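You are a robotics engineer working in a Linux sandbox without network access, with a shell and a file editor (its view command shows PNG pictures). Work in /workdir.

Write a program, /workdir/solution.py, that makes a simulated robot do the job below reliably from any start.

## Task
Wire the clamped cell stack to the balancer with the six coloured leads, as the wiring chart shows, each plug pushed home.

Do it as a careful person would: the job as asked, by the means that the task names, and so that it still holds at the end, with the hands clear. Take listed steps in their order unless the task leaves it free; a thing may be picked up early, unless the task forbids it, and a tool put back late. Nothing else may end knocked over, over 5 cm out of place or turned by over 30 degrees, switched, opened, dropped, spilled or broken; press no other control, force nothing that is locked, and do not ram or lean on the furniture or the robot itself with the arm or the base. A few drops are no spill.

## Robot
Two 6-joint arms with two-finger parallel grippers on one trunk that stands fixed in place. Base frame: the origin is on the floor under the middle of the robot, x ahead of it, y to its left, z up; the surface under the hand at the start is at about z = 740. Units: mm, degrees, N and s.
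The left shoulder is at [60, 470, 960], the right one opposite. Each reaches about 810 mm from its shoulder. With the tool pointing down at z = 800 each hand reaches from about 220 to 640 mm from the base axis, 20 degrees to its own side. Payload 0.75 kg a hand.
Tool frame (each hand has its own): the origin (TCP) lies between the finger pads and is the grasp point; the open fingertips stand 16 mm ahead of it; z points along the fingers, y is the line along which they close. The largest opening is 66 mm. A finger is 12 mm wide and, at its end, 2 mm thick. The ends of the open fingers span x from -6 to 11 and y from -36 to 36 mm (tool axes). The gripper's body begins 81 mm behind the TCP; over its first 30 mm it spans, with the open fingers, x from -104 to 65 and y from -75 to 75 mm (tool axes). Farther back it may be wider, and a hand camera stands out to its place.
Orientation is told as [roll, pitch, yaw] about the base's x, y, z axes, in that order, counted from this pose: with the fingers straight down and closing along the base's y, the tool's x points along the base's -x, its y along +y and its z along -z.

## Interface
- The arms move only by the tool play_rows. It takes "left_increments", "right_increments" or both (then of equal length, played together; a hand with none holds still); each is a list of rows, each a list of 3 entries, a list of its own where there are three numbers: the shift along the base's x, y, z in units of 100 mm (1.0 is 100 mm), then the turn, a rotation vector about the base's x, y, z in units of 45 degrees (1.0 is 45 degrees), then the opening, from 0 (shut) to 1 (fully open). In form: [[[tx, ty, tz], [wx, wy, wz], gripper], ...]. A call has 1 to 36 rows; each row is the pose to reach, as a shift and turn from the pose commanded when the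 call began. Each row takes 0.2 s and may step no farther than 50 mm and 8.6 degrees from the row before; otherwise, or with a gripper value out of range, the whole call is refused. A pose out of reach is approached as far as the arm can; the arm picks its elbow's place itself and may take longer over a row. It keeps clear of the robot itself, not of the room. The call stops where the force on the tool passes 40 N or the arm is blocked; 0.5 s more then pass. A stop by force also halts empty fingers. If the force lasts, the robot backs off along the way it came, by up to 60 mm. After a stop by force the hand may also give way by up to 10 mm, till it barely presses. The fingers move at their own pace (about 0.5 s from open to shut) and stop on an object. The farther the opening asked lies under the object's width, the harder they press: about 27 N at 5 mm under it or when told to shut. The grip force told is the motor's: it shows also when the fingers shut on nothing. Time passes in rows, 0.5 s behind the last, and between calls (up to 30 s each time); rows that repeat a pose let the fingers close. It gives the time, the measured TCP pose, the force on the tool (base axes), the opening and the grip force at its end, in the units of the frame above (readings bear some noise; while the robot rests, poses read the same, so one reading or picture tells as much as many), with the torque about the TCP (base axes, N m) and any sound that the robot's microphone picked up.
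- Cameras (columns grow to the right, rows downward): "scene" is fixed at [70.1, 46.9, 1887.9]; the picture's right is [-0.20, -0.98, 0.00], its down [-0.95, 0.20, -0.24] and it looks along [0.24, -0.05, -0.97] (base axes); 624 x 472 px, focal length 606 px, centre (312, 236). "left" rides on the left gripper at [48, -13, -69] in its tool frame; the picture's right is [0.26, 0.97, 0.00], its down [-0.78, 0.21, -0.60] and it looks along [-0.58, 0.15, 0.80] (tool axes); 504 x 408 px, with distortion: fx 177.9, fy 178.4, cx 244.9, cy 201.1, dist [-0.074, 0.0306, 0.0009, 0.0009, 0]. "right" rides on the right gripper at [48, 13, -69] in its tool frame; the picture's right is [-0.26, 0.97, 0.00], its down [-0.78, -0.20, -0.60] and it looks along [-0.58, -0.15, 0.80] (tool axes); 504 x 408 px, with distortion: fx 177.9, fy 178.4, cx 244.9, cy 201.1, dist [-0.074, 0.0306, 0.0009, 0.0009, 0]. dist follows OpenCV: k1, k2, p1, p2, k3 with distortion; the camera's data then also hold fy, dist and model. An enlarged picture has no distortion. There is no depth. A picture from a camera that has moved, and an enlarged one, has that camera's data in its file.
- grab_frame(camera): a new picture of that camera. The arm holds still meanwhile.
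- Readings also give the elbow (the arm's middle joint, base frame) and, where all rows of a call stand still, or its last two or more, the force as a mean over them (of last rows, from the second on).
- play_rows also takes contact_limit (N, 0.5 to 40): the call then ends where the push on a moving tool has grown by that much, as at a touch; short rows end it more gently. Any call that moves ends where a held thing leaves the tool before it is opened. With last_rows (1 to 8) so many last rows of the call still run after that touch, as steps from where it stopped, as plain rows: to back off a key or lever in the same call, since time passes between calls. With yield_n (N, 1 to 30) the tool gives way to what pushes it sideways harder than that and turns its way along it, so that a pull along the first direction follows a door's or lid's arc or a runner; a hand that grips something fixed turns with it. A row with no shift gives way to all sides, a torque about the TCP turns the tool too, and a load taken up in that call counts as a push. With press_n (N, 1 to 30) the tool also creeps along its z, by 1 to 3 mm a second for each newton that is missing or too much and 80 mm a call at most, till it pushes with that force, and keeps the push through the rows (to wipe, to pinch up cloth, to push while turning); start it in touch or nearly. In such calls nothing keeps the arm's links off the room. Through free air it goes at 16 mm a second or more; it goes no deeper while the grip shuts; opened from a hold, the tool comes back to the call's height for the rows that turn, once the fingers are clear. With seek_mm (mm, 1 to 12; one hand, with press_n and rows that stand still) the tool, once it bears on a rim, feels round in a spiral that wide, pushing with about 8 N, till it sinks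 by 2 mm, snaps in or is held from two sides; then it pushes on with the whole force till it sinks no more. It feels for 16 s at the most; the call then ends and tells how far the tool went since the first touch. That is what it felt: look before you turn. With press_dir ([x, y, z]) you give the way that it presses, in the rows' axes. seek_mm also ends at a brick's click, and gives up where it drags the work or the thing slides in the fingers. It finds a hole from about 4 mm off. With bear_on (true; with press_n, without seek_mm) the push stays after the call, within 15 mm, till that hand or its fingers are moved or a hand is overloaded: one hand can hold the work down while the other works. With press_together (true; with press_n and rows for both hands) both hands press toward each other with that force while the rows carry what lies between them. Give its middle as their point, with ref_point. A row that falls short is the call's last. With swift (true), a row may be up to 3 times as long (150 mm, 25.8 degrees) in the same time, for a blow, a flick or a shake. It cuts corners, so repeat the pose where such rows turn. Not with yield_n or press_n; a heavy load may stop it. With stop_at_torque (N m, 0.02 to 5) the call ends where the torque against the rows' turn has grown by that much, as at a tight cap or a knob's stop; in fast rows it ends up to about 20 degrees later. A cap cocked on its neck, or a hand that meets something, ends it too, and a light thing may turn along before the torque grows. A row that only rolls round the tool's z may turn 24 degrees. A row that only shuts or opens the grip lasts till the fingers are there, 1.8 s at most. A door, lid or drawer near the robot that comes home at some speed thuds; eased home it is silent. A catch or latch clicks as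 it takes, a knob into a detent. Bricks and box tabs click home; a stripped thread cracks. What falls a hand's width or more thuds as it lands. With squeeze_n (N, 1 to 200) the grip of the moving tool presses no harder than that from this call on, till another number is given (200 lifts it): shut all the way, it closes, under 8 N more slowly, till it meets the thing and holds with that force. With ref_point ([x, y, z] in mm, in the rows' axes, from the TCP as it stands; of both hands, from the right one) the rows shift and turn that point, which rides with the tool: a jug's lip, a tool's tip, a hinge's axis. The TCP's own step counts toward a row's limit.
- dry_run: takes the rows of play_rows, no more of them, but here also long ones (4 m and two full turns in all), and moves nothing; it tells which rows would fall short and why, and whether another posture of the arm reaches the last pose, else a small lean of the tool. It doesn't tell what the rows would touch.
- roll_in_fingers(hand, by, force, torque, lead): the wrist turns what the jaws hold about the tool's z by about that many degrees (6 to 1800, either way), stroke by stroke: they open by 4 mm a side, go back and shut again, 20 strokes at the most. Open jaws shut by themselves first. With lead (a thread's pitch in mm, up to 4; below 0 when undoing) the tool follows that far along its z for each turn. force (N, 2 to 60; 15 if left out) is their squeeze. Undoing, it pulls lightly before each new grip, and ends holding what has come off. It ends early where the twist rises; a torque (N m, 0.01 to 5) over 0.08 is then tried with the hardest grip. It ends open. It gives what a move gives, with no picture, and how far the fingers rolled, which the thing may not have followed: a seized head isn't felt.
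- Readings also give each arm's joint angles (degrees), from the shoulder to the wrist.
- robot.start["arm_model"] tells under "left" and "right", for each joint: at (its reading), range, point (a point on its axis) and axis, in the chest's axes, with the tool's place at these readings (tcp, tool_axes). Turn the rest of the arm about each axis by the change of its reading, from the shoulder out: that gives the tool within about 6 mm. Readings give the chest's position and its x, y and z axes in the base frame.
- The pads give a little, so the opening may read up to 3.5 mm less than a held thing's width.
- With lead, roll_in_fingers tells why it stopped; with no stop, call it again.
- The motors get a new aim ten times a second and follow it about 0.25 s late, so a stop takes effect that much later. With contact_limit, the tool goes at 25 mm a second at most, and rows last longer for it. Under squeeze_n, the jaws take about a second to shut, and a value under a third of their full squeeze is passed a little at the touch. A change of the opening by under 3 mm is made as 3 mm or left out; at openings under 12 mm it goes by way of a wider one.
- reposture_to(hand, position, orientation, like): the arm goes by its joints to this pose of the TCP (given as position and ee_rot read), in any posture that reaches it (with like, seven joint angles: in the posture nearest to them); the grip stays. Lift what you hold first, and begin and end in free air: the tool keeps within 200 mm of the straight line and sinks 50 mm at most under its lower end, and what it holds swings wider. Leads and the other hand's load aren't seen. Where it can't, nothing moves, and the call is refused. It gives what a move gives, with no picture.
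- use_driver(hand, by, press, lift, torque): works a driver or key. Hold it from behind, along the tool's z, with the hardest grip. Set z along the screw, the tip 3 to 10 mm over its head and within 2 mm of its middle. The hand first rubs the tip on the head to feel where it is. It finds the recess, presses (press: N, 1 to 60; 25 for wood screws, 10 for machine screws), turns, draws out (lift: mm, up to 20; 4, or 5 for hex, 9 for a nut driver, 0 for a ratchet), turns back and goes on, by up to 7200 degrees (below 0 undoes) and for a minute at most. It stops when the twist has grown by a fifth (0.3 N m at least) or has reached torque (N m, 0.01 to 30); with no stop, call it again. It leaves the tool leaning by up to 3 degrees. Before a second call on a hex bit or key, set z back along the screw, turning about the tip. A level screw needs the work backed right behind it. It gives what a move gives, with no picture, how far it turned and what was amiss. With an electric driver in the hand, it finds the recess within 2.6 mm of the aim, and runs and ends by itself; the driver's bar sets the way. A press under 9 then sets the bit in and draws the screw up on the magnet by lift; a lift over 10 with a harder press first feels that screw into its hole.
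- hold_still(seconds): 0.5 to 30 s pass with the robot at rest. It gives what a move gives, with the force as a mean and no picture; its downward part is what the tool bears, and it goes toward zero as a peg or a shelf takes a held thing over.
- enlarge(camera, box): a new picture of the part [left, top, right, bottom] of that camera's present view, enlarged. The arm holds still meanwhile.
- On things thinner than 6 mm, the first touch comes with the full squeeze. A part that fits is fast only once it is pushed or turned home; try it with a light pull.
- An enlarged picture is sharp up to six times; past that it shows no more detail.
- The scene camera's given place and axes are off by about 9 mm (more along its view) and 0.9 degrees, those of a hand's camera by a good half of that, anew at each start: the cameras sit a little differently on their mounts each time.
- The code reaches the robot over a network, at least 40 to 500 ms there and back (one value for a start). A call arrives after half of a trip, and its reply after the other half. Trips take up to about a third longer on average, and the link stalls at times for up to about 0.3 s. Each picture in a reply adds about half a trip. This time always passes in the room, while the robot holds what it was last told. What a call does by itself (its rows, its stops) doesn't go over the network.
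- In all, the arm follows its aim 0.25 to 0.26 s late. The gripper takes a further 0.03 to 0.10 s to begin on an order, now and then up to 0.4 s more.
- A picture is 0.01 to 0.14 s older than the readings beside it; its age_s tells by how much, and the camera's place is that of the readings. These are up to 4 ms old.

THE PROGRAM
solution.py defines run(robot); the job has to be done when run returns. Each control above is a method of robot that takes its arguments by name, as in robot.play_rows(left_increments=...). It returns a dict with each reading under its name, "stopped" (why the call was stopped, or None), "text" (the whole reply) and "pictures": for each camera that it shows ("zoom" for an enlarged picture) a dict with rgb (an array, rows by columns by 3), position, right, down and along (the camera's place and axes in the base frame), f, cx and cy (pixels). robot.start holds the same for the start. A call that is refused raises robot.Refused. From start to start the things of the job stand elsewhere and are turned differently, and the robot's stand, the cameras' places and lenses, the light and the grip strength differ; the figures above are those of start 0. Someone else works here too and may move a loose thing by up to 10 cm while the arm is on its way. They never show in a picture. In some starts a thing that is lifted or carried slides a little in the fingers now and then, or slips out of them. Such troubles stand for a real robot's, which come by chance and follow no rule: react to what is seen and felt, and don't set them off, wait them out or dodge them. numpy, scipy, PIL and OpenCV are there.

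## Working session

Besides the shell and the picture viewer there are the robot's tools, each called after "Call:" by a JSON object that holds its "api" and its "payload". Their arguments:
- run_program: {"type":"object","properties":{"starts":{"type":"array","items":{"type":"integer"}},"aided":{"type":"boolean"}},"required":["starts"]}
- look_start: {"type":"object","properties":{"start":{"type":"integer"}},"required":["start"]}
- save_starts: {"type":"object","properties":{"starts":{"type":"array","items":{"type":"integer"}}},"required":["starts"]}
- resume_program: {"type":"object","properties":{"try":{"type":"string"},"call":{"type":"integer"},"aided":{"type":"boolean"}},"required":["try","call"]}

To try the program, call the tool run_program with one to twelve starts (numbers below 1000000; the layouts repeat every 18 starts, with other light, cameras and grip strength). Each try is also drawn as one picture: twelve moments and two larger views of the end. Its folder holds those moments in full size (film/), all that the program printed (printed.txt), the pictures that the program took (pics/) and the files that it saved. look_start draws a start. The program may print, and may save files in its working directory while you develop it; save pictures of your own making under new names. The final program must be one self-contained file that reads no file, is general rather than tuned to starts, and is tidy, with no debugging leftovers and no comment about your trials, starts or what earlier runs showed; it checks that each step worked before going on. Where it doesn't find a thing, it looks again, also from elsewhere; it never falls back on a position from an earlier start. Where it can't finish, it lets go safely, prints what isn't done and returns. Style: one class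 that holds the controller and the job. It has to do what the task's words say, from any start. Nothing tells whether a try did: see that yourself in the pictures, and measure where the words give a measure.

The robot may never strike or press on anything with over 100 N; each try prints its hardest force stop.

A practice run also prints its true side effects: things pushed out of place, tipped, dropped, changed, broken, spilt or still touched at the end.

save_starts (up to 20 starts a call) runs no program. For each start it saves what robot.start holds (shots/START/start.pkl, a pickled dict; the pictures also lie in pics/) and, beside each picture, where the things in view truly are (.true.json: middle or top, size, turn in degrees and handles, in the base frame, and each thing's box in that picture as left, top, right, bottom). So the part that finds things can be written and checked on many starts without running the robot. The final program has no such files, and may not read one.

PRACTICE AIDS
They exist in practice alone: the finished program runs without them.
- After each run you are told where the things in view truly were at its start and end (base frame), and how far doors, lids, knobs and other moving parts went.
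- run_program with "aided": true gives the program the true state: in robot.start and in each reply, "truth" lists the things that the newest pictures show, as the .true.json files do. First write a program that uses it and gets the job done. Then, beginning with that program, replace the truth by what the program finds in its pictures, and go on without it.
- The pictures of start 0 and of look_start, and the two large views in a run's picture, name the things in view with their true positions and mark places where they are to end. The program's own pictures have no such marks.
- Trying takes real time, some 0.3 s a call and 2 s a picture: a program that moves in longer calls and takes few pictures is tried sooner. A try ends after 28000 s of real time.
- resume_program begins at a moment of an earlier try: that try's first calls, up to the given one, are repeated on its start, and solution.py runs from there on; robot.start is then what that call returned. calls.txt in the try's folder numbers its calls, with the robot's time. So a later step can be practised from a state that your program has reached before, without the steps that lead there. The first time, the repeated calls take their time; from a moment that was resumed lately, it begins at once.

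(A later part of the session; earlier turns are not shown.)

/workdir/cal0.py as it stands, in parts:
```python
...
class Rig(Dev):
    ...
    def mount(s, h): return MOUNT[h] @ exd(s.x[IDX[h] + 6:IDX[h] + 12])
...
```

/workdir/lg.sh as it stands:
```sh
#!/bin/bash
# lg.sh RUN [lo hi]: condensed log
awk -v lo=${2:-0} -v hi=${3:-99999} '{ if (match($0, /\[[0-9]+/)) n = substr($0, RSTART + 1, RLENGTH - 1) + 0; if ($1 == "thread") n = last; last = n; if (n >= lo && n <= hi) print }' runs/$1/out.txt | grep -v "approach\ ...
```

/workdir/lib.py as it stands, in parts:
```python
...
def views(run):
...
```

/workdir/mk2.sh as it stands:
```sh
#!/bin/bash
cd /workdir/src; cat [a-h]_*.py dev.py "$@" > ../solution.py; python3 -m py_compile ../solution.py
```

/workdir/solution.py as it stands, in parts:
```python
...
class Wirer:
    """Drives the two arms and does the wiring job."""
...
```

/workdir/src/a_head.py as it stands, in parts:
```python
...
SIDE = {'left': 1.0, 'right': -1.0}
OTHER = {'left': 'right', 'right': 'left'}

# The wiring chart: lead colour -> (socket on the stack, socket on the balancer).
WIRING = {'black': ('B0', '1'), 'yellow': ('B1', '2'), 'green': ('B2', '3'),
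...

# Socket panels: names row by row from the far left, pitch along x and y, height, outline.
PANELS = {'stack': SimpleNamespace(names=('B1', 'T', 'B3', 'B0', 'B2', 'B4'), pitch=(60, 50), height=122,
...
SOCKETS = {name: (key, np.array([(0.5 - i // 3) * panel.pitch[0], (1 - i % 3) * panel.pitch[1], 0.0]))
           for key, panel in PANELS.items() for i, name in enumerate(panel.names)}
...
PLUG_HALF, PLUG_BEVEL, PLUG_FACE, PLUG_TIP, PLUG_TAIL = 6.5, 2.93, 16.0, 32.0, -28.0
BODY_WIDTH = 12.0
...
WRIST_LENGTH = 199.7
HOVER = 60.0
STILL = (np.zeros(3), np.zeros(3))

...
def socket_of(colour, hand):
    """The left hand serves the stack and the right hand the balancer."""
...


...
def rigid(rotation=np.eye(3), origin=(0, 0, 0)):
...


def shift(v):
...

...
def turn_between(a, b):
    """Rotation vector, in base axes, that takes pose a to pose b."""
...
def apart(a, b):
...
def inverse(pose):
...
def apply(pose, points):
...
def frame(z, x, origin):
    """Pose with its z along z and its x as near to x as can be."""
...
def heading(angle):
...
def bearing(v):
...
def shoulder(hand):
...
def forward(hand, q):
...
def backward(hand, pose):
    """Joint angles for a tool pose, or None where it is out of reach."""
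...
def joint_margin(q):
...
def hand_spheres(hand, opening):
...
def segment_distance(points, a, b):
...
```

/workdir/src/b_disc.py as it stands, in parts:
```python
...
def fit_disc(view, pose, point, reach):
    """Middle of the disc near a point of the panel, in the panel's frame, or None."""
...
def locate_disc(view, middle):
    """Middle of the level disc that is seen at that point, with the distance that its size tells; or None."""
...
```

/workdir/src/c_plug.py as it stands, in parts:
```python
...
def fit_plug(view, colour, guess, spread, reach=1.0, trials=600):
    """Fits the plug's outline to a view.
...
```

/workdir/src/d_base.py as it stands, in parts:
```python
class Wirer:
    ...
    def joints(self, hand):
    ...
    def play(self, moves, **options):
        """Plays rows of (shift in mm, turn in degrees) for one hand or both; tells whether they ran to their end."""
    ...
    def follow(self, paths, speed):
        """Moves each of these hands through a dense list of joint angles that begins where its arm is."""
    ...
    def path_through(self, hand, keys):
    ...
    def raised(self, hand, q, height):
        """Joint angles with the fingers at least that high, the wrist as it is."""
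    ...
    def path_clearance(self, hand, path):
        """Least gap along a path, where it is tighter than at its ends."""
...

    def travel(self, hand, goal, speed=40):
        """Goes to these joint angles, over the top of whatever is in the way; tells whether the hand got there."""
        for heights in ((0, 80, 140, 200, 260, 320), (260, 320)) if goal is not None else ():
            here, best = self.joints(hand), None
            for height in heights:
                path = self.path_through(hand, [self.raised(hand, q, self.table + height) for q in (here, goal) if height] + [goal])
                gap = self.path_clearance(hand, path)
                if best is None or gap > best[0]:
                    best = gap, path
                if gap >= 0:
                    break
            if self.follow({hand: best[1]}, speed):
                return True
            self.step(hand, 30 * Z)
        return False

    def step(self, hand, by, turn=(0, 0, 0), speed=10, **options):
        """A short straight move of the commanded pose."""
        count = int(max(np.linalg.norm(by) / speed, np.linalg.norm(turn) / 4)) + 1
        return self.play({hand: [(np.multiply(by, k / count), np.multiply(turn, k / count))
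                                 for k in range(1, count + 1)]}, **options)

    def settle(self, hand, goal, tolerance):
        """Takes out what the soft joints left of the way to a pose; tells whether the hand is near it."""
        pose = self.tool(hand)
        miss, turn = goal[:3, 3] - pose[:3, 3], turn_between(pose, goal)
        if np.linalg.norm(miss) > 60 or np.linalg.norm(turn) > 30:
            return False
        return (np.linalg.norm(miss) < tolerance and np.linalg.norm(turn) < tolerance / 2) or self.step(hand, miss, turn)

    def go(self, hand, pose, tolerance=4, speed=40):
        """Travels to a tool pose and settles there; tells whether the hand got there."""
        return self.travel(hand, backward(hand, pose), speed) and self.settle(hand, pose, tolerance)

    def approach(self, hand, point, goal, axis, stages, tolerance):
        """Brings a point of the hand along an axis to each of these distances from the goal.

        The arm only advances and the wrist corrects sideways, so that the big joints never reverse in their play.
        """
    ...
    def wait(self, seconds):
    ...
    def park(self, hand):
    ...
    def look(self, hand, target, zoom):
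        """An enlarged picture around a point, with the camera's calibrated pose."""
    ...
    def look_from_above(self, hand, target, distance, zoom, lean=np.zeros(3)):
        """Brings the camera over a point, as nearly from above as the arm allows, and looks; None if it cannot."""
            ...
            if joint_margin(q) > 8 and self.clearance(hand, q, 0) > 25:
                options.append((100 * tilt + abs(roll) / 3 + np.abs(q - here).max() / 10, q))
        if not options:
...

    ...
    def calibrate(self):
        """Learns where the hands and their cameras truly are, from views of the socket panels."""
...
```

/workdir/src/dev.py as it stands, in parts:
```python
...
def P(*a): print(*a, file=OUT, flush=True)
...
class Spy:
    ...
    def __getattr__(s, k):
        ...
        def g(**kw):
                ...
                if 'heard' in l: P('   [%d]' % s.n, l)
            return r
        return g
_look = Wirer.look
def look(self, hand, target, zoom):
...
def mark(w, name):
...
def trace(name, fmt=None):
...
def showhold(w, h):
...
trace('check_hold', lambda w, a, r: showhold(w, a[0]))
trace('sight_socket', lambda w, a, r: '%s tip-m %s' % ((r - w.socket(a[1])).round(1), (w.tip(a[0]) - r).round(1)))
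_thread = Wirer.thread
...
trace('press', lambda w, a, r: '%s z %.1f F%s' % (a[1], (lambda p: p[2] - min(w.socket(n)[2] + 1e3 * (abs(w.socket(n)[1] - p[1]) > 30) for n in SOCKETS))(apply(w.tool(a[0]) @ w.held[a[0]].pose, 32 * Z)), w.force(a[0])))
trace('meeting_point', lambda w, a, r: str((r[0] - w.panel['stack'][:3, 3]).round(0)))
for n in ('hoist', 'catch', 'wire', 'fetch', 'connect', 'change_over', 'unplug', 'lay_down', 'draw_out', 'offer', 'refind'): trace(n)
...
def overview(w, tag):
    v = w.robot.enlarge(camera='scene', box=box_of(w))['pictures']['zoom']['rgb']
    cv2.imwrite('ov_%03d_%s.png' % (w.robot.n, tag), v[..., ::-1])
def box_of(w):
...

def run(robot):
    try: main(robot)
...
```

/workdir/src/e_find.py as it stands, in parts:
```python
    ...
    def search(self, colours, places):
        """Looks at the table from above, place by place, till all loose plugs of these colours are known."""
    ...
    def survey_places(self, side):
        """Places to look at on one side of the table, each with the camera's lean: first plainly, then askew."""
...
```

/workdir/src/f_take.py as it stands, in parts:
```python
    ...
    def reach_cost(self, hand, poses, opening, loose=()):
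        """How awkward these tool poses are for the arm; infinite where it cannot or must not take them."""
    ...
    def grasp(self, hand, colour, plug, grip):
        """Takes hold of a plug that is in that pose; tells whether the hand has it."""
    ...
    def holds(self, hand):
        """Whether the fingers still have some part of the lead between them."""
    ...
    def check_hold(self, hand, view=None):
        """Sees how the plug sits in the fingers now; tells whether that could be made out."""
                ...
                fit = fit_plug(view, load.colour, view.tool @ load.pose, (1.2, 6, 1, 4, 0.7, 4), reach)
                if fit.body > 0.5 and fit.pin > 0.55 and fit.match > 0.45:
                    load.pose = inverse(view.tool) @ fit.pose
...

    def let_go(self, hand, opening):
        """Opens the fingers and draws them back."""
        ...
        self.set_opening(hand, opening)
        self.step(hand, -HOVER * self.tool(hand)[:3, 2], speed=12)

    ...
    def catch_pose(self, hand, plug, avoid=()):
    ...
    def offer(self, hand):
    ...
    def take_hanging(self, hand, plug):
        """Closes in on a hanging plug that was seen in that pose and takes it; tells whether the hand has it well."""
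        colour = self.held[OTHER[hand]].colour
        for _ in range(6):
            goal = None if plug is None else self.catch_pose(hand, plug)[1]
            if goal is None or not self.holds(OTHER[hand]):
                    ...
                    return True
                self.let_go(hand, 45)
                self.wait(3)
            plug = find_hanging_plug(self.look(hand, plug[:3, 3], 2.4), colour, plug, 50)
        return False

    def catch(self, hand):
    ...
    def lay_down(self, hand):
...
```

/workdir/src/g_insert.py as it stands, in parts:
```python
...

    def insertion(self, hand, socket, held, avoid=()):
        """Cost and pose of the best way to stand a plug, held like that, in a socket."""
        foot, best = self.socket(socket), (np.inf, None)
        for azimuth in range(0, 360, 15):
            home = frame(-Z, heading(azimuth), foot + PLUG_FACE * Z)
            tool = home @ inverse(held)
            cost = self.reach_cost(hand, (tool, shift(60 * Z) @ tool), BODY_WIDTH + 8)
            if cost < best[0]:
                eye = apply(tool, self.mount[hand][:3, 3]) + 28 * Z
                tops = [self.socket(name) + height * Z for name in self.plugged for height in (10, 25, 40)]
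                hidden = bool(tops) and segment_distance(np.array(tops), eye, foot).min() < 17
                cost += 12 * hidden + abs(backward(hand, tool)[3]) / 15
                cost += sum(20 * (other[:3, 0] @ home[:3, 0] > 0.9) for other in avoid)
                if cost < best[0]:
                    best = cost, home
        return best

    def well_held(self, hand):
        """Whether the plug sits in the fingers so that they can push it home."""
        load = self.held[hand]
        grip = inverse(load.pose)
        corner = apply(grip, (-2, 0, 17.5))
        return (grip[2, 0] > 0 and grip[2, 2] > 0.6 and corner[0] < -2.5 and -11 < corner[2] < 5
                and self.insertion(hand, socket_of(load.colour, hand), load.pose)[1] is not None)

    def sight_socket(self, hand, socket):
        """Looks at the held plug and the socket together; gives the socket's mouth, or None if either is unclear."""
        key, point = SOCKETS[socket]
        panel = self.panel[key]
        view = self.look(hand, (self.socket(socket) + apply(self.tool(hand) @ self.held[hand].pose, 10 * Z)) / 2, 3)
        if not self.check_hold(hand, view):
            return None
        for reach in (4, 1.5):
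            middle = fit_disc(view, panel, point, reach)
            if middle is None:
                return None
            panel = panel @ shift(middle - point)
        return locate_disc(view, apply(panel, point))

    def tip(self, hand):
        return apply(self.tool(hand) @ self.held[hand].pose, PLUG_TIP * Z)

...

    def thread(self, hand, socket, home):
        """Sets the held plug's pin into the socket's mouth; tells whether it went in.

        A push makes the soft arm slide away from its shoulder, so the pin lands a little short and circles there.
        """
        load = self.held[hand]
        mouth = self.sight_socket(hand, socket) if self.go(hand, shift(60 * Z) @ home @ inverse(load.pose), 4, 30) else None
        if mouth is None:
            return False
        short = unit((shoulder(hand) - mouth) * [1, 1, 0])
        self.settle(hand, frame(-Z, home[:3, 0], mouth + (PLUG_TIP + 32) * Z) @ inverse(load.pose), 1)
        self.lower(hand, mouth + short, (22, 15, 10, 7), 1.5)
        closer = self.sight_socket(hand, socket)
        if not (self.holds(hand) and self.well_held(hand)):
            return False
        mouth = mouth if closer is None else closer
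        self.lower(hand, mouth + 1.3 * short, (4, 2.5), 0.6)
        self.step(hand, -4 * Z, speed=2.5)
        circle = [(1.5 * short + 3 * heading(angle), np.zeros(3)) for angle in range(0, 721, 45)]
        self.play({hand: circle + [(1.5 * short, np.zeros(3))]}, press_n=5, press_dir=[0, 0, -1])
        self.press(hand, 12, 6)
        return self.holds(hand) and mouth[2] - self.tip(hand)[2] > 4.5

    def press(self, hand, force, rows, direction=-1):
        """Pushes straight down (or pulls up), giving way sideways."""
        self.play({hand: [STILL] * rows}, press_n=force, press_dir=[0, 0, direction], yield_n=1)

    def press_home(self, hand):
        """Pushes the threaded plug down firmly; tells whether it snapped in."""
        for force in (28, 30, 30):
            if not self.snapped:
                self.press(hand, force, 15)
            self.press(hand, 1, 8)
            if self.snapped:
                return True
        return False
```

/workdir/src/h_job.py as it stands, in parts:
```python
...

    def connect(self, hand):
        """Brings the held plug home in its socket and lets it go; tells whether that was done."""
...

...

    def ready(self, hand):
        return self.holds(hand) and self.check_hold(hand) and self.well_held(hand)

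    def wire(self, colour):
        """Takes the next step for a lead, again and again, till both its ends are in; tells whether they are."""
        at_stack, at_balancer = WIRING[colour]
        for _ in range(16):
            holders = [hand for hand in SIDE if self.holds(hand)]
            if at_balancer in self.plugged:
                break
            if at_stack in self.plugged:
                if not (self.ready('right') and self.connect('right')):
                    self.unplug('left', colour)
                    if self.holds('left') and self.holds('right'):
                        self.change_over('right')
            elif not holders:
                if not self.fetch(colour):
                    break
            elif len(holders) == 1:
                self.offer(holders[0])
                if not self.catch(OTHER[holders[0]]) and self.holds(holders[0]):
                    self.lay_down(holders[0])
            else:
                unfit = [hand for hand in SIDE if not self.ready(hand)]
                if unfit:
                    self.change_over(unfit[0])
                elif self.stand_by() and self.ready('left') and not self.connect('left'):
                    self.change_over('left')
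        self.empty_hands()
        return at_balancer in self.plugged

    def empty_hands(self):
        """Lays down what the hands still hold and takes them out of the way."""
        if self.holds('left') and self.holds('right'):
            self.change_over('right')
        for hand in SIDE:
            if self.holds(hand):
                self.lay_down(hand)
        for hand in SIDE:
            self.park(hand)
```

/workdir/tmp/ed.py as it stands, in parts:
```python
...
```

View /workdir/tmp/a.png

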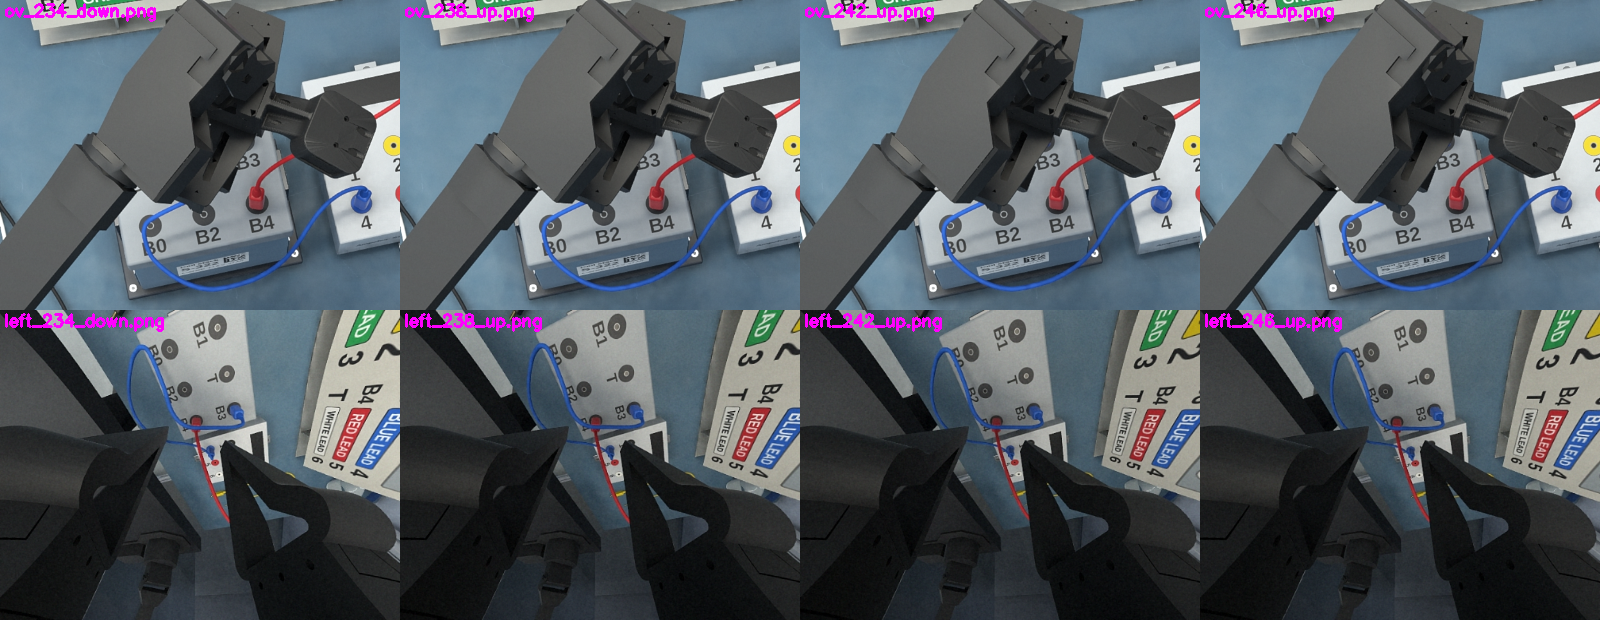

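```bash
cd /workdir && python3 - <<'E'
exec(open('tmp/ed.py').read())
# order and constants
between('a_head.py','# The wiring chart','# Socket panels','''# The wiring chart: lead colour -> (socket on the stack, socket on the balancer), in an order that keeps the way free.
WIRING = {'blue': ('B3', '4'), 'red': ('B4', '5'), 'green': ('B2', '3'),
          'white': ('T', '6'), 'black': ('B0', '1'), 'yellow': ('B1', '2')}

''')
sub('a_head.py','HOVER = 60.0\n','HOVER, OVER_CABLES = 60.0, 260.0\n')
# travel
between('d_base.py','    def travel(self','    def step(self','''    def travel(self, hand, goal, speed=40):
        """Goes to these joint angles, over the top of whatever is in the way; tells whether the hand got there."""
        if goal is None:
            return False
        careful = self.plugged and apart(self.tool(hand), forward(hand, goal)) > 50
        for heights in ((OVER_CABLES, 320) if careful else (0, 80, 140, 200, OVER_CABLES, 320), (OVER_CABLES, 320)):
            here, best = self.joints(hand), None
            for height in heights:
                path = self.path_through(hand, [self.raised(hand, q, self.table + height) for q in (here, goal) if height] + [goal])
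                gap = self.path_clearance(hand, path)
                if best is None or gap > best[0]:
                    best = gap, path
                if gap >= 0:
                    break
            if self.follow({hand: best[1]}, speed):
                return True
            if self.held[hand]:
                self.step(hand, 30 * Z)
            else:
                self.back_out(hand)
        return False

    def back_out(self, hand):
        """Draws the empty hand up, too gently to pull a plug, and turns its fingers down so that cables slide off."""
        for attempt in range(8):
            pose, turn = self.tool(hand), np.zeros(3)
            rise = self.table + OVER_CABLES - pose[2, 3]
            if rise < 10 and attempt > 1:
                return
            if attempt:
                top = pose[:3, 3] + max(rise + 25, 25) * Z
                down, outward = 0.7 * (attempt > 3) * heading(100 * attempt) - Z, heading(bearing(top - shoulder(hand)))
                goals = [frame(down + lean * outward, pose[:3, 0], top) for lean in (0, 0.2, 0.4, 0.7, 1)]
                turn = turn_between(pose, next((goal for goal in goals if joint_margin(backward(hand, goal)) > 8), pose))
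            count = int(max(min(rise / 3.2, 24), np.linalg.norm(turn) / 5, 2))
            self.play({hand: [(np.zeros(3), turn * k / count) for k in range(1, count + 1)]}, press_n=4, press_dir=[0, 0, 1])

''')
sub('d_base.py','''                options.append((100 * tilt + abs(roll) / 3 + np.abs(q - here).max() / 10, q))''',
'''                low = max(self.table + OVER_CABLES - 30 - forward(hand, q)[2, 3], 0) * bool(self.plugged)
                options.append((100 * tilt + abs(roll) / 3 + np.abs(q - here).max() / 10 + low, q))''')
# holding
sub('f_take.py','if fit.body > 0.5 and fit.pin > 0.55 and fit.match > 0.45:','if fit.pin > 0.55 and fit.match > 0.45 and fit.body * fit.match > 0.23:')
sub('f_take.py','''        colour = self.held[OTHER[hand]].colour
        for _ in range(6):
            goal = None if plug is None else self.catch_pose(hand, plug)[1]''','''        colour, missed = self.held[OTHER[hand]].colour, []
        for _ in range(8):
            goal = None if plug is None else self.catch_pose(hand, plug, missed[-1:])[1]''')
sub('f_take.py','''                self.let_go(hand, 45)
                self.wait(3)
            plug =''','''                self.let_go(hand, 45)
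                self.wait(3)
            else:
                missed.append(goal)
            plug =''')
# inserting
between('g_insert.py','    def insertion(','    def tip(','''    def insertion(self, hand, socket, held, avoid=()):
        """Cost and pose of the best way to stand a plug, held like that, in a socket."""
        foot, best, spheres = self.socket(socket), (np.inf, None), hand_spheres(hand, BODY_WIDTH + 8)
        others = [self.socket(name) for name in self.plugged]
        for azimuth in range(0, 360, 15):
            home = frame(-Z, heading(azimuth), foot + PLUG_FACE * Z)
            tool = home @ inverse(held)
            cost = self.reach_cost(hand, (tool, shift(HOVER * Z) @ tool), BODY_WIDTH + 8)
            if cost < best[0]:
                eye, centres = apply(tool, self.mount[hand][:3, 3]) + 28 * Z, apply(tool, spheres[:, :3])
                for other in others:
                    cost += 12 * (segment_distance(other + np.outer((10, 25, 40), Z), eye, foot).min() < 17)
                    cost += 0.25 * max(15 - (segment_distance(centres, other, other + 90 * Z) - spheres[:, 3]).min(), 0)
                cost += abs(backward(hand, tool)[3]) / 15 + sum(20 * (tried[:3, 0] @ home[:3, 0] > 0.9) for tried in avoid)
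                if cost < best[0]:
                    best = cost, home
        return best

    def well_held(self, hand, slack=0):
        """Whether the plug sits in the fingers so that they can push it home."""
        load = self.held[hand]
        grip = inverse(load.pose)
        corner = apply(grip, (-2, 0, 17.5))
        return (grip[2, 0] > 0 and grip[2, 2] > 0.6 - 0.08 * slack and corner[0] < slack - 2.7
                and abs(corner[2] + 3) < 8 + 2 * slack
                and self.insertion(hand, socket_of(load.colour, hand), load.pose)[1] is not None)

    def find_mouth(self, view, socket):
        """Where a view shows a socket's mouth, or None."""
        key, point = SOCKETS[socket]
        panel = self.panel[key]
        for reach in (4, 1.5):
            middle = fit_disc(view, panel, point, reach)
            if middle is None:
                return None
            panel = panel @ shift(middle - point)
        return locate_disc(view, apply(panel, point))

    def sight_socket(self, hand, socket, guess):
        """Looks at the held plug and the socket together; gives the socket's mouth, or the guess where it is hidden."""
        view = self.look(hand, (guess + 2 * apply(self.tool(hand) @ self.held[hand].pose, 10 * Z)) / 3, 2.7)
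        self.check_hold(hand, view)
        mouth = self.find_mouth(view, socket)
        return guess if mouth is None else mouth

''')
between('g_insert.py','    def thread(',None,'''    def thread(self, hand, socket, home):
        """Sets the held plug's pin into the socket's mouth; gives that mouth, or None if the pin did not go in.

        A push makes the soft arm slide away from its shoulder, so the pin lands a little short and circles there.
        """
        load = self.held[hand]
        if not (self.go(hand, shift(HOVER * Z) @ home @ inverse(load.pose), 4, 30) and self.holds(hand)):
            return None
        mouth = self.sight_socket(hand, socket, self.socket(socket))
        short = heading(bearing(shoulder(hand) - mouth))
        self.settle(hand, frame(-Z, home[:3, 0], mouth + (PLUG_TIP + 32) * Z) @ inverse(load.pose), 1)
        self.lower(hand, mouth + short, (22, 15, 10, 7), 1.5)
        mouth = self.sight_socket(hand, socket, mouth)
        if not (self.holds(hand) and self.well_held(hand, 1.5)):
            return None
        self.lower(hand, mouth + 1.3 * short, (4, 2.5), 0.6)
        self.step(hand, -4 * Z, speed=2.5)
        middle = 1.5 * short
        for attempt in range(5):
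            circle = [(middle + 3 * heading(angle), np.zeros(3)) for angle in range(0, 721, 45)]
            self.play({hand: circle + [(middle, np.zeros(3))]}, press_n=5, press_dir=[0, 0, -1])
            if not self.holds(hand):
                break
            if mouth[2] - self.tip(hand)[2] > 5:
                return mouth
            if attempt % 2:
                mouth = self.sight_socket(hand, socket, mouth)
            middle = np.clip(1.5 * (mouth - self.tip(hand)), -5, 5) * [1, 1, 0]
        return None

    def press(self, hand, force, rows):
        """Pushes straight down (or pulls up, with a force below 0), giving way sideways."""
        self.play({hand: [STILL] * rows}, press_n=abs(force), press_dir=[0, 0, -float(np.sign(force))], yield_n=1)

    def rock(self, hand, force, mouth, upright):
        """Like press, while the plug rocks about the socket's mouth and the upright tool pose, so that it cannot bind."""
        pose = self.tool(hand)
        back = 1.3 * np.clip(turn_between(pose, upright), -5, 5) * [1, 1, 0]
        turns = [min(k / 3, 1) * (back + 2.5 * heading(45 * k)) for k in range(1, 17)] + [back] * 2
        self.play({hand: [(np.zeros(3), turn) for turn in turns]}, press_n=abs(force), yield_n=1,
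                  press_dir=[0, 0, -float(np.sign(force))], ref_point=[float(v) for v in mouth - pose[:3, 3]])

    def press_home(self, hand, mouth):
        """Pushes the threaded plug down, harder and harder; tells whether it snapped in."""
        self.press(hand, 12, 5)
        upright = self.tool(hand)
        for force in (15, 18, 21, 24, 27):
            if self.holds(hand) and not self.snapped:
                self.rock(hand, force, mouth, upright)
        self.press(hand, 1, 8)
        return self.snapped

    def draw_out(self, hand, socket):
        """Pulls the held plug up till it is clear of the socket; tells whether it is."""
        mouth, upright = self.socket(socket), self.tool(hand)
        for force in (10, 14, 18, 22):
            if self.holds(hand) and self.tip(hand)[2] < mouth[2] + 5:
                self.rock(hand, -force, mouth, upright)
        return self.holds(hand) and self.tip(hand)[2] > mouth[2] + 5

    def release(self, hand):
        """Lets go of a plug that stands in its socket and takes the hand out of the way."""
        self.let_go(hand, 22, 25)
        self.back_out(hand)
        self.park(hand)

    def connect(self, hand):
        """Brings the held plug home in its socket and lets it go; tells whether that was done."""
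        socket, tried = socket_of(self.held[hand].colour, hand), []
        for _ in range(4):
            if not (self.holds(hand) and self.well_held(hand, 1)):
                break
            load = self.held[hand]
            tried.append(self.insertion(hand, socket, load.pose, tried[1:])[1])
            self.snapped = False
            mouth = self.thread(hand, socket, tried[-1])
            if mouth is not None and self.press_home(hand, mouth):
                self.plugged[socket] = SimpleNamespace(colour=load.colour, pose=tried[-1], grip=inverse(load.pose))
                self.release(hand)
                return True
            self.draw_out(hand, socket)
        return False

    # ---- checking and mending ----

    def seat_gap(self, view, socket):
        """How far a view shows a plug above its seat: infinite for an empty socket, None where it cannot tell."""
        plug, mouth = self.plugged[socket], self.find_mouth(view, socket)
        if mouth is None:
            return None
        fits = [fit_plug(view, plug.colour, rigid(plug.pose[:3, :3], mouth + (PLUG_FACE + gap) * Z), (1, 1, 6, 0.2, 0.2, 3))
                for gap in (0, 5, 10)]
        fit = max(fits, key=lambda fit: fit.body * fit.match)
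        return fit.pose[2, 3] - PLUG_FACE - mouth[2] if fit.body > 0.5 and fit.match > 0.5 else None

    def inspect(self, hand):
        """Looks at this hand's panel from several sides; gives the gaps that were seen under its plugs."""
        gaps = {socket_of(colour, hand): [] for colour in WIRING if socket_of(colour, hand) in self.plugged}
        target = self.panel['stack' if hand == 'left' else 'balancer'][:3, 3] + PLUG_FACE * Z
        self.park(OTHER[hand])
        for azimuth in (115, 150, 200, 70, 240):
            view = self.look_from_above(hand, target, 310, 4.5, heading(azimuth * SIDE[hand]))
            for socket, seen in gaps.items():
                gap = view and self.seat_gap(view, socket)
                if gap is not None:
                    seen.append(gap)
        return {socket: np.median(seen) for socket, seen in gaps.items() if seen}

    def regrip(self, hand, socket, gap=0):
        """Takes hold again of a plug that stands in its socket; tells whether the hand has it."""
        plug = self.plugged[socket]
        pose = shift(gap * Z) @ plug.pose
        if not self.holds(OTHER[hand]):
            self.park(OTHER[hand])
        self.opening[hand] = 24
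        if not (self.go(hand, pose @ plug.grip @ shift(-HOVER * Z)) and self.grasp(hand, plug.colour, pose, plug.grip)):
            self.back_out(hand)
        return self.holds(hand)

    def unplug(self, hand, socket):
        """Takes a plug out of its socket again, so that its lead can be hung up anew; tells whether it came out."""
        if self.regrip(hand, socket):
            if self.draw_out(hand, socket):
                del self.plugged[socket]
                self.step(hand, HOVER * Z)
            else:
                self.release(hand)
        return socket not in self.plugged

    def mend(self, hand):
        """Inspects this hand's panel and pushes home what has come loose; tells whether all was well."""
        loose = {socket: gap for socket, gap in self.inspect(hand).items() if gap > 2}
        for socket, gap in loose.items():
            if gap == np.inf:
                del self.plugged[socket]
            elif self.regrip(hand, socket, gap):
                self.snapped = False
                self.press_home(hand, self.socket(socket))
                self.release(hand)
        self.park(hand)
        return not loose

''')
sub('f_take.py','''    def let_go(self, hand, opening):''','''    def let_go(self, hand, opening, distance=HOVER):''')
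sub('f_take.py','''        self.step(hand, -HOVER * self.tool(hand)[:3, 2], speed=12)''','''        self.step(hand, -distance * self.tool(hand)[:3, 2], speed=12)''')
between('h_job.py','    def connect(',None,'''    def ready(self, hand):
        return self.holds(hand) and self.check_hold(hand) and self.well_held(hand, 0.5)

    def wire(self, colour):
        """Takes the next step for a lead, again and again, till both its ends are in."""
        for _ in range(16):
            holders = [hand for hand in SIDE if self.holds(hand)]
            done = [hand for hand in SIDE if socket_of(colour, hand) in self.plugged]
            if len(done) == 2:
                break
            if done:
                hand, other = OTHER[done[0]], done[0]
                if not (self.holds(hand) and self.connect(hand)):
                    if not self.unplug(other, socket_of(colour, other)):
                        break
                    if self.holds(hand):
                        self.change_over(hand)
            elif not holders:
                if not self.fetch(colour):
                    break
            elif len(holders) == 1:
                self.offer(holders[0])
                if not self.catch(OTHER[holders[0]]) and self.holds(holders[0]):
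                    self.lay_down(holders[0])
            elif self.stand_by():
                unfit = [hand for hand in SIDE if not self.ready(hand)]
                if unfit:
                    self.change_over(unfit[0])
                elif not self.connect('left'):
                    self.change_over('left')
        self.empty_hands()

    def empty_hands(self):
        """Lays down what the hands still hold and takes them out of the way."""
        if self.holds('left') and self.holds('right'):
            self.change_over('right')
        for hand in SIDE:
            if self.holds(hand):
                self.lay_down(hand)
        for hand in SIDE:
            self.park(hand)

    def work(self):
        """Wires all leads and checks their seats, in as many rounds as it takes; tells whether all is well."""
        self.calibrate()
        for side in SIDE.values():
            self.search([], self.survey_places(side)[:2])
        for _ in range(4):
            for colour in WIRING:
                self.wire(colour)
            if all([self.mend(hand) for hand in SIDE]) and len(self.plugged) == len(SOCKETS):
                return True
        return False

    def run(self):
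        try:
            if self.work():
                print('All six leads are wired as the chart shows and were seen to sit home.')
                return
        except (RuntimeError, self.robot.Refused) as error:
            print('Stopped:', error)
            self.empty_hands()
        print('Not done:', ', '.join(name for name in SOCKETS if name not in self.plugged) or 'a plug may not be home')
''')
E
grep -n "search(" src/[a-h]*.py; python3 - <<'E'
import glob,json
for s in range(18):
    f=glob.glob('/workdir/shots/%d/**/*scene*.true.json'%s,recursive=True)
    if not f: continue
    T=json.load(open(f[0])); T=T if isinstance(T,list) else T.get('things',T)
    print(s,[(t['name'].split()[0][:3],int(t['middle'][0]),int(t['middle'][1])) for t in T if 'plug' in t['name']][::2])
E
```

```text
src/e_find.py:35:    def search(self, colours, places):
src/h_job.py:6:        return self.search([colour], [(last, np.zeros(3))] + self.survey_places(side) + self.survey_places(-side))
src/h_job.py:86:            self.search([], self.survey_places(side)[:2])Traceback (most recent call last):
  File "<stdin>", line 6, in <module>
KeyError: 'middle'
```

```bash
cd /workdir && python3 - <<'E'
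exec(open('tmp/ed.py').read())
sub('h_job.py','''        for side in SIDE.values():
            self.search([], self.survey_places(side)[:2])
''','''        self.search(WIRING, self.survey_places(1)[:2] + self.survey_places(-1)[:3])
''')
between('dev.py',"trace('sight_socket'","trace('meeting_point'",'''trace('sight_socket', lambda w, a, r: '%s %s tip-m %s' % ('HIDDEN' if r is a[2] else '', (r - w.socket(a[1])).round(1), (w.tip(a[0]) - r).round(1)))
_thread = Wirer.thread
def thread(w, h, s, home):
    n0 = w.robot.n; r = _thread(w, h, s, home)
    if w.holds(h): P('[%d-%d] thread' % (n0, w.robot.n), s, r is not None, 'az%.0f q%s tip %s tilt %s' % (bearing(home[:3, 0]), w.joints(h).round(0), (w.tip(h) - w.socket(s)).round(1), np.degrees((w.tool(h) @ w.held[h].pose)[:2, 2]).round(1)), showhold(w, h)[:32])
    return r
Wirer.thread = thread
trace('press_home', lambda w, a, r: 'z %.1f' % (w.tip(a[0]) - a[1])[2])
trace('rock', lambda w, a, r: '%s z %.1f' % (a[1], (w.tip(a[0]) - a[2])[2]))
trace('back_out', lambda w, a, r: 'z %.0f tool_z %s' % (w.tool(a[0])[2, 3] - w.table, w.tool(a[0])[:3, 2]))
trace('inspect', lambda w, a, r: str({k: round(float(v), 1) for k, v in r.items()}))
trace('regrip'); trace('mend')
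''')
sub('dev.py','''            return r
        return g
_look''','''            if (r.get('stopped') or 'pop' in r.get('text', '')) and getattr(Spy, 'w', None) and Spy.shots < 14 and len(Spy.w.panel) == 2:
                Spy.shots += 1; overview(Spy.w, 'stop')
            return r
        return g
Spy.shots = 0
_look''')
sub('dev.py',"cv2.imwrite('ov_%03d_%s.png'","cv2.imwrite('ov_%04d_%s.png'")
sub('dev.py','''def run(robot):''','''def report(w, tag):
    overview(w, tag); out = []
    plugs = [t for t in w.robot.truth or [] if 'plug' in t['name']]
    for c, ends in WIRING.items():
        for s in ends:
            d = [np.array(t['middle']) - w.socket(s) - 15 * Z for t in plugs if c in t['name']]
            d = min(d, key=np.linalg.norm) if d else None
            out.append('%s:%s' % (s, '?' if d is None else '%.0f' % d[2] if np.hypot(*d[:2]) < 12 else '-'))
    P('TRUE', tag, 'call', w.robot.n, 't', w.reading['time_s'], ' '.join(out)); return ' '.join(out)
def run(robot):''')
E
python3 - <<'E'
import pickle
f=open('/workdir/runs/029_start0/views.pkl','rb')
for i in range(30): d=pickle.load(f)
print(d['truth'][:3])
E
cat > src/x3.py <<'E'
def main(robot):
    w = Spy.w = Wirer(Spy(robot)); w.scene = robot.start['pictures']['scene']
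    w.calibrate()
    P('search', w.search(WIRING, w.survey_places(1)[:2] + w.survey_places(-1)[:3]), {c: len(p) for c, p in w.lying.items()})
    for c in WIRING:
        mark(w, c); w.wire(c); report(w, c)
        if c == 'green':
            for h in SIDE: w.inspect(h); w.park(h)
    mark(w, 'end')
    for h in SIDE: w.inspect(h); w.park(h)
    print(report(w, 'end'))
    rng = np.random.default_rng(int(abs(w.panel['stack'][0, 3] * 100)))
    for h in SIDE:
        s = socket_of(str(rng.choice(list(WIRING))), h)
        if s in w.plugged and w.regrip(h, s):
            z0 = w.tip(h)[2]; up = w.tool(h)
            for k in range(14):
                if w.tip(h)[2] - z0 > 2.5: break
                w.step(h, 2 * Z, 1.5 * heading(180 * k + 90) * (1 + (k > 0)))
            P('SABOTAGE', s, w.tip(h)[2] - z0); w.press(h, 1, 4); w.release(h)
    report(w, 'sabotage')
    for h in SIDE: w.mend(h)
    print(report(w, 'mended'))
E
./mk2.sh x3.py; python3 -m pyflakes solution.py 2>/dev/null | head
```

```text
[{'name': 'green lead', 'centre': [522.0, 424.0, 743.0], 'corners': [[405.0, 425.0, 746.0], [413.0, 381.0, 746.0], [620.0, 424.0, 742.0], [611.0, 461.0, 742.0]], 'top_z': 746.0}, {'name': 'green plug', 'centre': [378.0, 419.0, 746.0], 'size': [13.0, 13.0, 60.0], 'yaw': -80.0, 'tilt': 90, 'foot_top_z': [740.0, 753.0]}, {'name': 'green plug', 'centre': [386.0, 376.0, 746.0], 'size': [13.0, 13.0, 60.0], 'yaw': -80.0, 'tilt': 90, 'foot_top_z': [740.0, 753.0]}]
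```

```bash
cd /workdir && sed -i "s/t\['middle'\]/t['centre']/" src/dev.py && sed -e 's/    for c in WIRING:/    for c in ("blue",):/' -e 's/str(rng.choice(list(WIRING)))/"blue"/' src/x3.py > src/x9.py && ./mk2.sh x9.py
```

```text
(no output)
```

Call:
{"api": "run_program", "payload": {"starts": [7,10], "aided": true}}

```text
start 7: the program ran to its end; ended at 574 s after 300 calls; force stops 2, the hardest at 40 N; side effects: none; picture: runs/032_start7/film.png
truly, at the start (base frame, mm): green lead middle [536.0, 266.0, 743.0]; green plug middle [397.0, 303.0, 746.0], turned -97.0 degrees; green plug middle [390.0, 259.0, 746.0], turned -93.0 degrees; white lead middle [550.0, 211.0, 744.0]; white plug middle [401.0, 199.0, 746.0], turned -83.0 degrees; white plug middle [421.0, 157.0, 746.0], turned -74.0 degrees; black lead middle [516.0, 78.0, 743.0]; black plug middle [376.0, 112.0, 746.0], turned -95.0 degrees; black plug middle [372.0, 69.0, 746.0], turned -95.0 degrees; blue lead middle [501.0, -371.0, 743.0]; blue plug middle [356.0, -376.0, 746.0], turned -79.0 degrees; blue plug middle [364.0, -419.0, 746.0], turned -79.0 degrees; red lead middle [396.0, -481.0, 743.0]; red plug middle [261.0, -439.0, 746.0], turned -105.0 degrees; red plug middle [249.0, -481.0, 746.0], turned -105.0 degrees; yellow lead middle [574.0, -565.0, 743.0]
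truly, at the end (base frame, mm): green lead middle [536.0, 266.0, 743.0]; green plug middle [397.0, 303.0, 746.0], turned -97.0 degrees; green plug middle [390.0, 259.0, 746.0], turned -93.0 degrees; white lead middle [550.0, 211.0, 744.0]; white plug middle [401.0, 199.0, 746.0], turned -83.0 degrees; white plug middle [421.0, 157.0, 746.0], turned -74.0 degrees; black lead middle [516.0, 78.0, 743.0]; black plug middle [376.0, 112.0, 746.0], turned -95.0 degrees; black plug middle [372.0, 69.0, 746.0], turned -95.0 degrees; blue lead middle [347.0, -194.0, 830.0]; blue plug middle [417.0, -115.0, 876.0], turned -27.0 degrees; blue plug middle [357.0, -220.0, 800.0], turned 83.0 degrees; red lead middle [396.0, -481.0, 743.0]; red plug middle [261.0, -439.0, 746.0], turned -105.0 degrees; red plug middle [249.0, -481.0, 746.0], turned -105.0 degrees; yellow lead middle [574.0, -565.0, 743.0]
B3:2 4:2 B4:- 5:- B2:- 3:- T:- 6:- B0:- 1:- B1:? 2:?
B3:2 4:3 B4:- 5:- B2:- 3:- T:- 6:- B0:- 1:- B1:? 2:?

start 10: the program ran to its end; ended at 495 s after 294 calls; force stops 1, the hardest at 40 N; side effects: none; picture: runs/032_start10/film.png
truly, at the start (base frame, mm): green lead middle [522.0, 295.0, 743.0]; green plug middle [377.0, 290.0, 746.0], turned -79.0 degrees; green plug middle [385.0, 247.0, 746.0], turned -79.0 degrees; white lead middle [509.0, 141.0, 743.0]; white plug middle [368.0, 172.0, 746.0], turned -93.0 degrees; white plug middle [365.0, 128.0, 746.0], turned -93.0 degrees; black lead middle [491.0, 62.0, 743.0]; black plug middle [347.0, 53.0, 746.0], turned -78.0 degrees; black plug middle [356.0, 10.0, 746.0], turned -78.0 degrees; blue lead middle [597.0, -445.0, 743.0]; blue plug middle [473.0, -371.0, 746.0], turned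 -112.0 degrees; blue plug middle [456.0, -412.0, 746.0], turned -112.0 degrees; red lead middle [492.0, -445.0, 743.0]; red plug middle [361.0, -391.0, 746.0], turned -105.0 degrees; red plug middle [350.0, -434.0, 746.0], turned -105.0 degrees; yellow lead middle [498.0, -572.0, 743.0]
truly, at the end (base frame, mm): green lead middle [522.0, 295.0, 743.0]; green plug middle [377.0, 290.0, 746.0], turned -79.0 degrees; green plug middle [385.0, 247.0, 746.0], turned -79.0 degrees; white lead middle [509.0, 141.0, 743.0]; white plug middle [368.0, 172.0, 746.0], turned -93.0 degrees; white plug middle [365.0, 128.0, 746.0], turned -93.0 degrees; black lead middle [491.0, 62.0, 743.0]; black plug middle [347.0, 53.0, 746.0], turned -78.0 degrees; black plug middle [356.0, 10.0, 746.0], turned -78.0 degrees; blue lead middle [544.0, -169.0, 846.0]; blue plug middle [457.0, -220.0, 799.0], turned 55.0 degrees; blue plug middle [517.0, -115.0, 878.0], turned -47.0 degrees; red lead middle [493.0, -444.0, 743.0]; red plug middle [361.0, -391.0, 746.0], turned -105.0 degrees; red plug middle [350.0, -434.0, 746.0], turned -105.0 degrees; yellow lead middle [498.0, -572.0, 743.0]
B3:-3 4:-3 B4:- 5:- B2:- 3:- T:- 6:- B0:- 1:- B1:? 2:?
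B3:-1 4:-3 B4:- 5:- B2:- 3:- T:- 6:- B0:- 1:- B1:? 2:?
```

```bash
cd /workdir; for s in 7 10; do W=170 ./lg.sh 032_start$s; done
```

```text
search False {'blue': 2, 'red': 2, 'green': 2, 'white': 2, 'black': 2, 'yellow': 1}
MARK blue call 74 t 120.7
[74-77] aim[] -> * c10 right op28 lean44 st0 at [ -18. -354. -118.] az-168 lit12
[77-83] close_on['right'] -> True op 12.0 miss [0.5 0.  0.4]
[85-87] hoist['right'] -> True 
[74-87] fetch['blue'] -> True 
    [95] hanging110 [ 17.  21. -11.] tilt 0
    [97] hanging50 [-4. -2.  3.] tilt 1
[97-106] close_on['left'] -> True op 12.0 miss [-1.4  0.8 -0. ]
[88-107] catch['left'] -> True 
[110-125] thread B3 True az150 q[ 66.  49.  59. -46.  39.  66.] tip [  1.2  -1.7 -12.3] tilt [-0.7 -0.2] lean40.2 corner[-9.1  0.7 -1.9] 
[126-127] rock['left'] -> None 15 z -13.1
   [128] heard: snap
[127-128] rock['left'] -> None 18 z -18.8
[125-129] press_home['left'] -> True z -18.3
[131-133] back_out['left'] -> None z 266 tool_z [ 0.28 -0.47 -0.83]
[110-134] connect['left'] -> True 
[134-150] thread 4 True az-15 q[  26.   44.   83.   28.   92. -151.] tip [-1.6 -1.7 -6.4] tilt [5.5 0.2] lean38.9 corner[-5.4 -0.5 -1.1] 
   [152] heard: snap
[151-152] rock['right'] -> None 15 z -16.7
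[150-153] press_home['right'] -> True z -16.7
[155-159] back_out['right'] -> None z 254 tool_z [-0.   -0.01 -1.  ]
[134-161] connect['right'] -> True 
[74-161] wire['blue'] -> None 
TRUE blue call 162 t 287.9 B3:2 4:2 B4:- 5:- B2:- 3:- T:- 6:- B0:- 1:- B1:? 2:?
MARK end call 162 t 287.9
[162-172] inspect['left'] -> * {'B3': -0.1}
[173-183] inspect['right'] -> * {'4': -0.3}
TRUE end call 185 t 331.8 B3:2 4:2 B4:- 5:- B2:- 3:- T:- 6:- B0:- 1:- B1:? 2:?
[187-194] close_on['left'] -> True op 12.0 miss [-0.3 -0.8  1. ]
[185-194] regrip['left', 'B3'] -> True 
SABOTAGE B3 3.2398422296706713
[207-209] back_out['left'] -> None z 264 tool_z [ 0.29 -0.47 -0.84]
[213-221] close_on['right'] -> True op 12.0 miss [0.  1.4 0.5]
[210-221] regrip['right', '4'] -> True 
SABOTAGE 4 7.713869787951921
[227-230] back_out['right'] -> None z 255 tool_z [ 0.01  0.   -1.  ]
TRUE sabotage call 233 t 415.9 B3:5 4:11 B4:- 5:- B2:- 3:- T:- 6:- B0:- 1:- B1:? 2:?
[233-243] inspect['left'] -> * {'B3': 2.6}
[244-250] close_on['left'] -> True op 12.0 miss [ 0.  -1.   1.7]
[243-250] regrip['left', 'B3'] -> True 
[251-252] rock['left'] -> None 15 z -17.4
[252-253] rock['left'] -> None 18 z -18.9
[253-254] rock['left'] -> None 21 z -20.7
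[254-255] rock['left'] -> None 24 z -23.8
[255-256] rock['left'] -> None 27 z -25.6
[250-257] press_home['left'] -> False z -24.6
[259-261] back_out['left'] -> None z 257 tool_z [ 0.25 -0.47 -0.85]
[233-262] mend['left'] -> False 
[262-272] inspect['right'] -> * {'4': 8.7}
[275-282] close_on['right'] -> True op 12.0 miss [-0.   1.5  0.6]
[272-282] regrip['right', '4'] -> True 
[283-284] rock['right'] -> None 15 z -17.0
[284-285] rock['right'] -> None 18 z -18.5
[285-286] rock['right'] -> None 21 z -21.0
   [287] STOP  12 (right hand): FORCE at 40 N 
[286-288] rock['right'] -> None 24 z -25.4
   [289] STOP  11 (right hand): FORCE at 40 N 
[288-290] rock['right'] -> None 27 z -25.2
[282-291] press_home['right'] -> False z -25.2
[293-297] back_out['right'] -> None z 255 tool_z [ 0.   -0.01 -1.  ]
[262-299] mend['right'] -> False 
TRUE mended call 300 t 573.7 B3:2 4:3 B4:- 5:- B2:- 3:- T:- 6:- B0:- 1:- B1:? 2:?
search True {'blue': 2, 'red': 2, 'green': 2, 'white': 2, 'black': 2, 'yellow': 2}
MARK blue call 72 t 105.0
[72-74] aim[] -> * c17 right op28 lean40 st0 at [ -13. -307. -118.] az159 lit52
[74-80] close_on['right'] -> True op 12.0 miss [-0.9  0.8 -0.1]
[82-83] hoist['right'] -> True 
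[72-83] fetch['blue'] -> True 
    [91] hanging110 [13. 12. -9.] tilt 2
    [94] hanging50 [-1. -0.  1.] tilt 2
[94-103] close_on['left'] -> True op 11.8 miss [-0.3 -0.7  0.2]
    [108] hanging50 [-0. -0.  0.] tilt 2
    [110] hanging50 [-2.  0.  0.] tilt 2
[110-116] close_on['left'] -> True op 12.0 miss [-1.4  1.9  1.4]
[84-117] catch['left'] -> True 
[121-140] thread B3 True az135 q[53. 59. 40. -7. 31.  8.] tip [  3.4  -2.1 -10.1] tilt [ 1.9 -1.1] lean41.4 corner[-10.5  -0.8  -0.
[141-142] rock['left'] -> None 15 z -12.7
   [143] heard: snap
[142-143] rock['left'] -> None 18 z -18.2
[140-144] press_home['left'] -> True z -17.9
[146-148] back_out['left'] -> None z 258 tool_z [ 0.51 -0.59 -0.63]
[121-149] connect['left'] -> True 
[149-168] thread 4 True az-60 q[  14.   44.   83.   47.   75. -129.] tip [  2.6  -0.3 -11.5] tilt [ 0.9 -1. ] lean41.2 corner[-6.3  0.4  2.7] 
   [170] heard: snap
[169-170] rock['right'] -> None 15 z -16.8
[168-171] press_home['right'] -> True z -16.8
[173-176] back_out['right'] -> None z 254 tool_z [-0. -0. -1.]
[149-177] connect['right'] -> True 
[72-177] wire['blue'] -> None 
TRUE blue call 178 t 278.3 B3:-3 4:-3 B4:- 5:- B2:- 3:- T:- 6:- B0:- 1:- B1:? 2:?
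MARK end call 178 t 278.3
[178-188] inspect['left'] -> * {'B3': -0.3}
[189-199] inspect['right'] -> * {'4': -0.2}
TRUE end call 201 t 319.6 B3:-3 4:-3 B4:- 5:- B2:- 3:- T:- 6:- B0:- 1:- B1:? 2:?
[203-209] close_on['left'] -> True op 12.0 miss [-0.7  0.3  0.6]
[201-209] regrip['left', 'B3'] -> True 
SABOTAGE B3 2.8418990352096216
[225-227] back_out['left'] -> None z 263 tool_z [ 0.49 -0.56 -0.67]
[230-236] close_on['right'] -> True op 12.0 miss [-0.  -1.7  0.1]
[228-236] regrip['right', '4'] -> True 
SABOTAGE 4 2.5650768730171194
[244-247] back_out['right'] -> None z 253 tool_z [-0. -0. -1.]
TRUE sabotage call 249 t 395.9 B3:-1 4:0 B4:- 5:- B2:- 3:- T:- 6:- B0:- 1:- B1:? 2:?
[249-259] inspect['left'] -> * {'B3': 1.7}
[249-260] mend['left'] -> True 
[260-270] inspect['right'] -> * {'4': 2.9}
[273-279] close_on['right'] -> True op 12.0 miss [-0.4 -1.1 -0. ]
[270-279] regrip['right', '4'] -> True 
[280-281] rock['right'] -> None 15 z -17.4
[281-282] rock['right'] -> None 18 z -18.4
[282-283] rock['right'] -> None 21 z -19.1
[283-284] rock['right'] -> None 24 z -20.6
   [285] STOP  10 (right hand): FORCE at 40 N 
[284-286] rock['right'] -> None 27 z -22.5
[279-287] press_home['right'] -> False z -22.4
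[289-292] back_out['right'] -> None z 252 tool_z [-0.01 -0.01 -1.  ]
[260-293] mend['right'] -> False 
TRUE mended call 294 t 494.3 B3:-1 4:-3 B4:- 5:- B2:- 3:- T:- 6:- B0:- 1:- B1:? 2:?
```

```bash
cd /workdir && python3 - <<'E'
exec(open('tmp/ed.py').read())
sub('g_insert.py','def press_home(self, hand, mouth):','def press_home(self, hand, mouth, forces=(15, 18, 21, 24, 27)):')
sub('g_insert.py','        for force in (15, 18, 21, 24, 27):\n','        for force in forces:\n')
sub('g_insert.py','self.press_home(hand, self.socket(socket))','self.press_home(hand, self.socket(socket), (15, 19))')
sub('g_insert.py','if gap > 2}','if gap > 1}')
E
./mk2.sh x3.py
```

```text
(no output)
```

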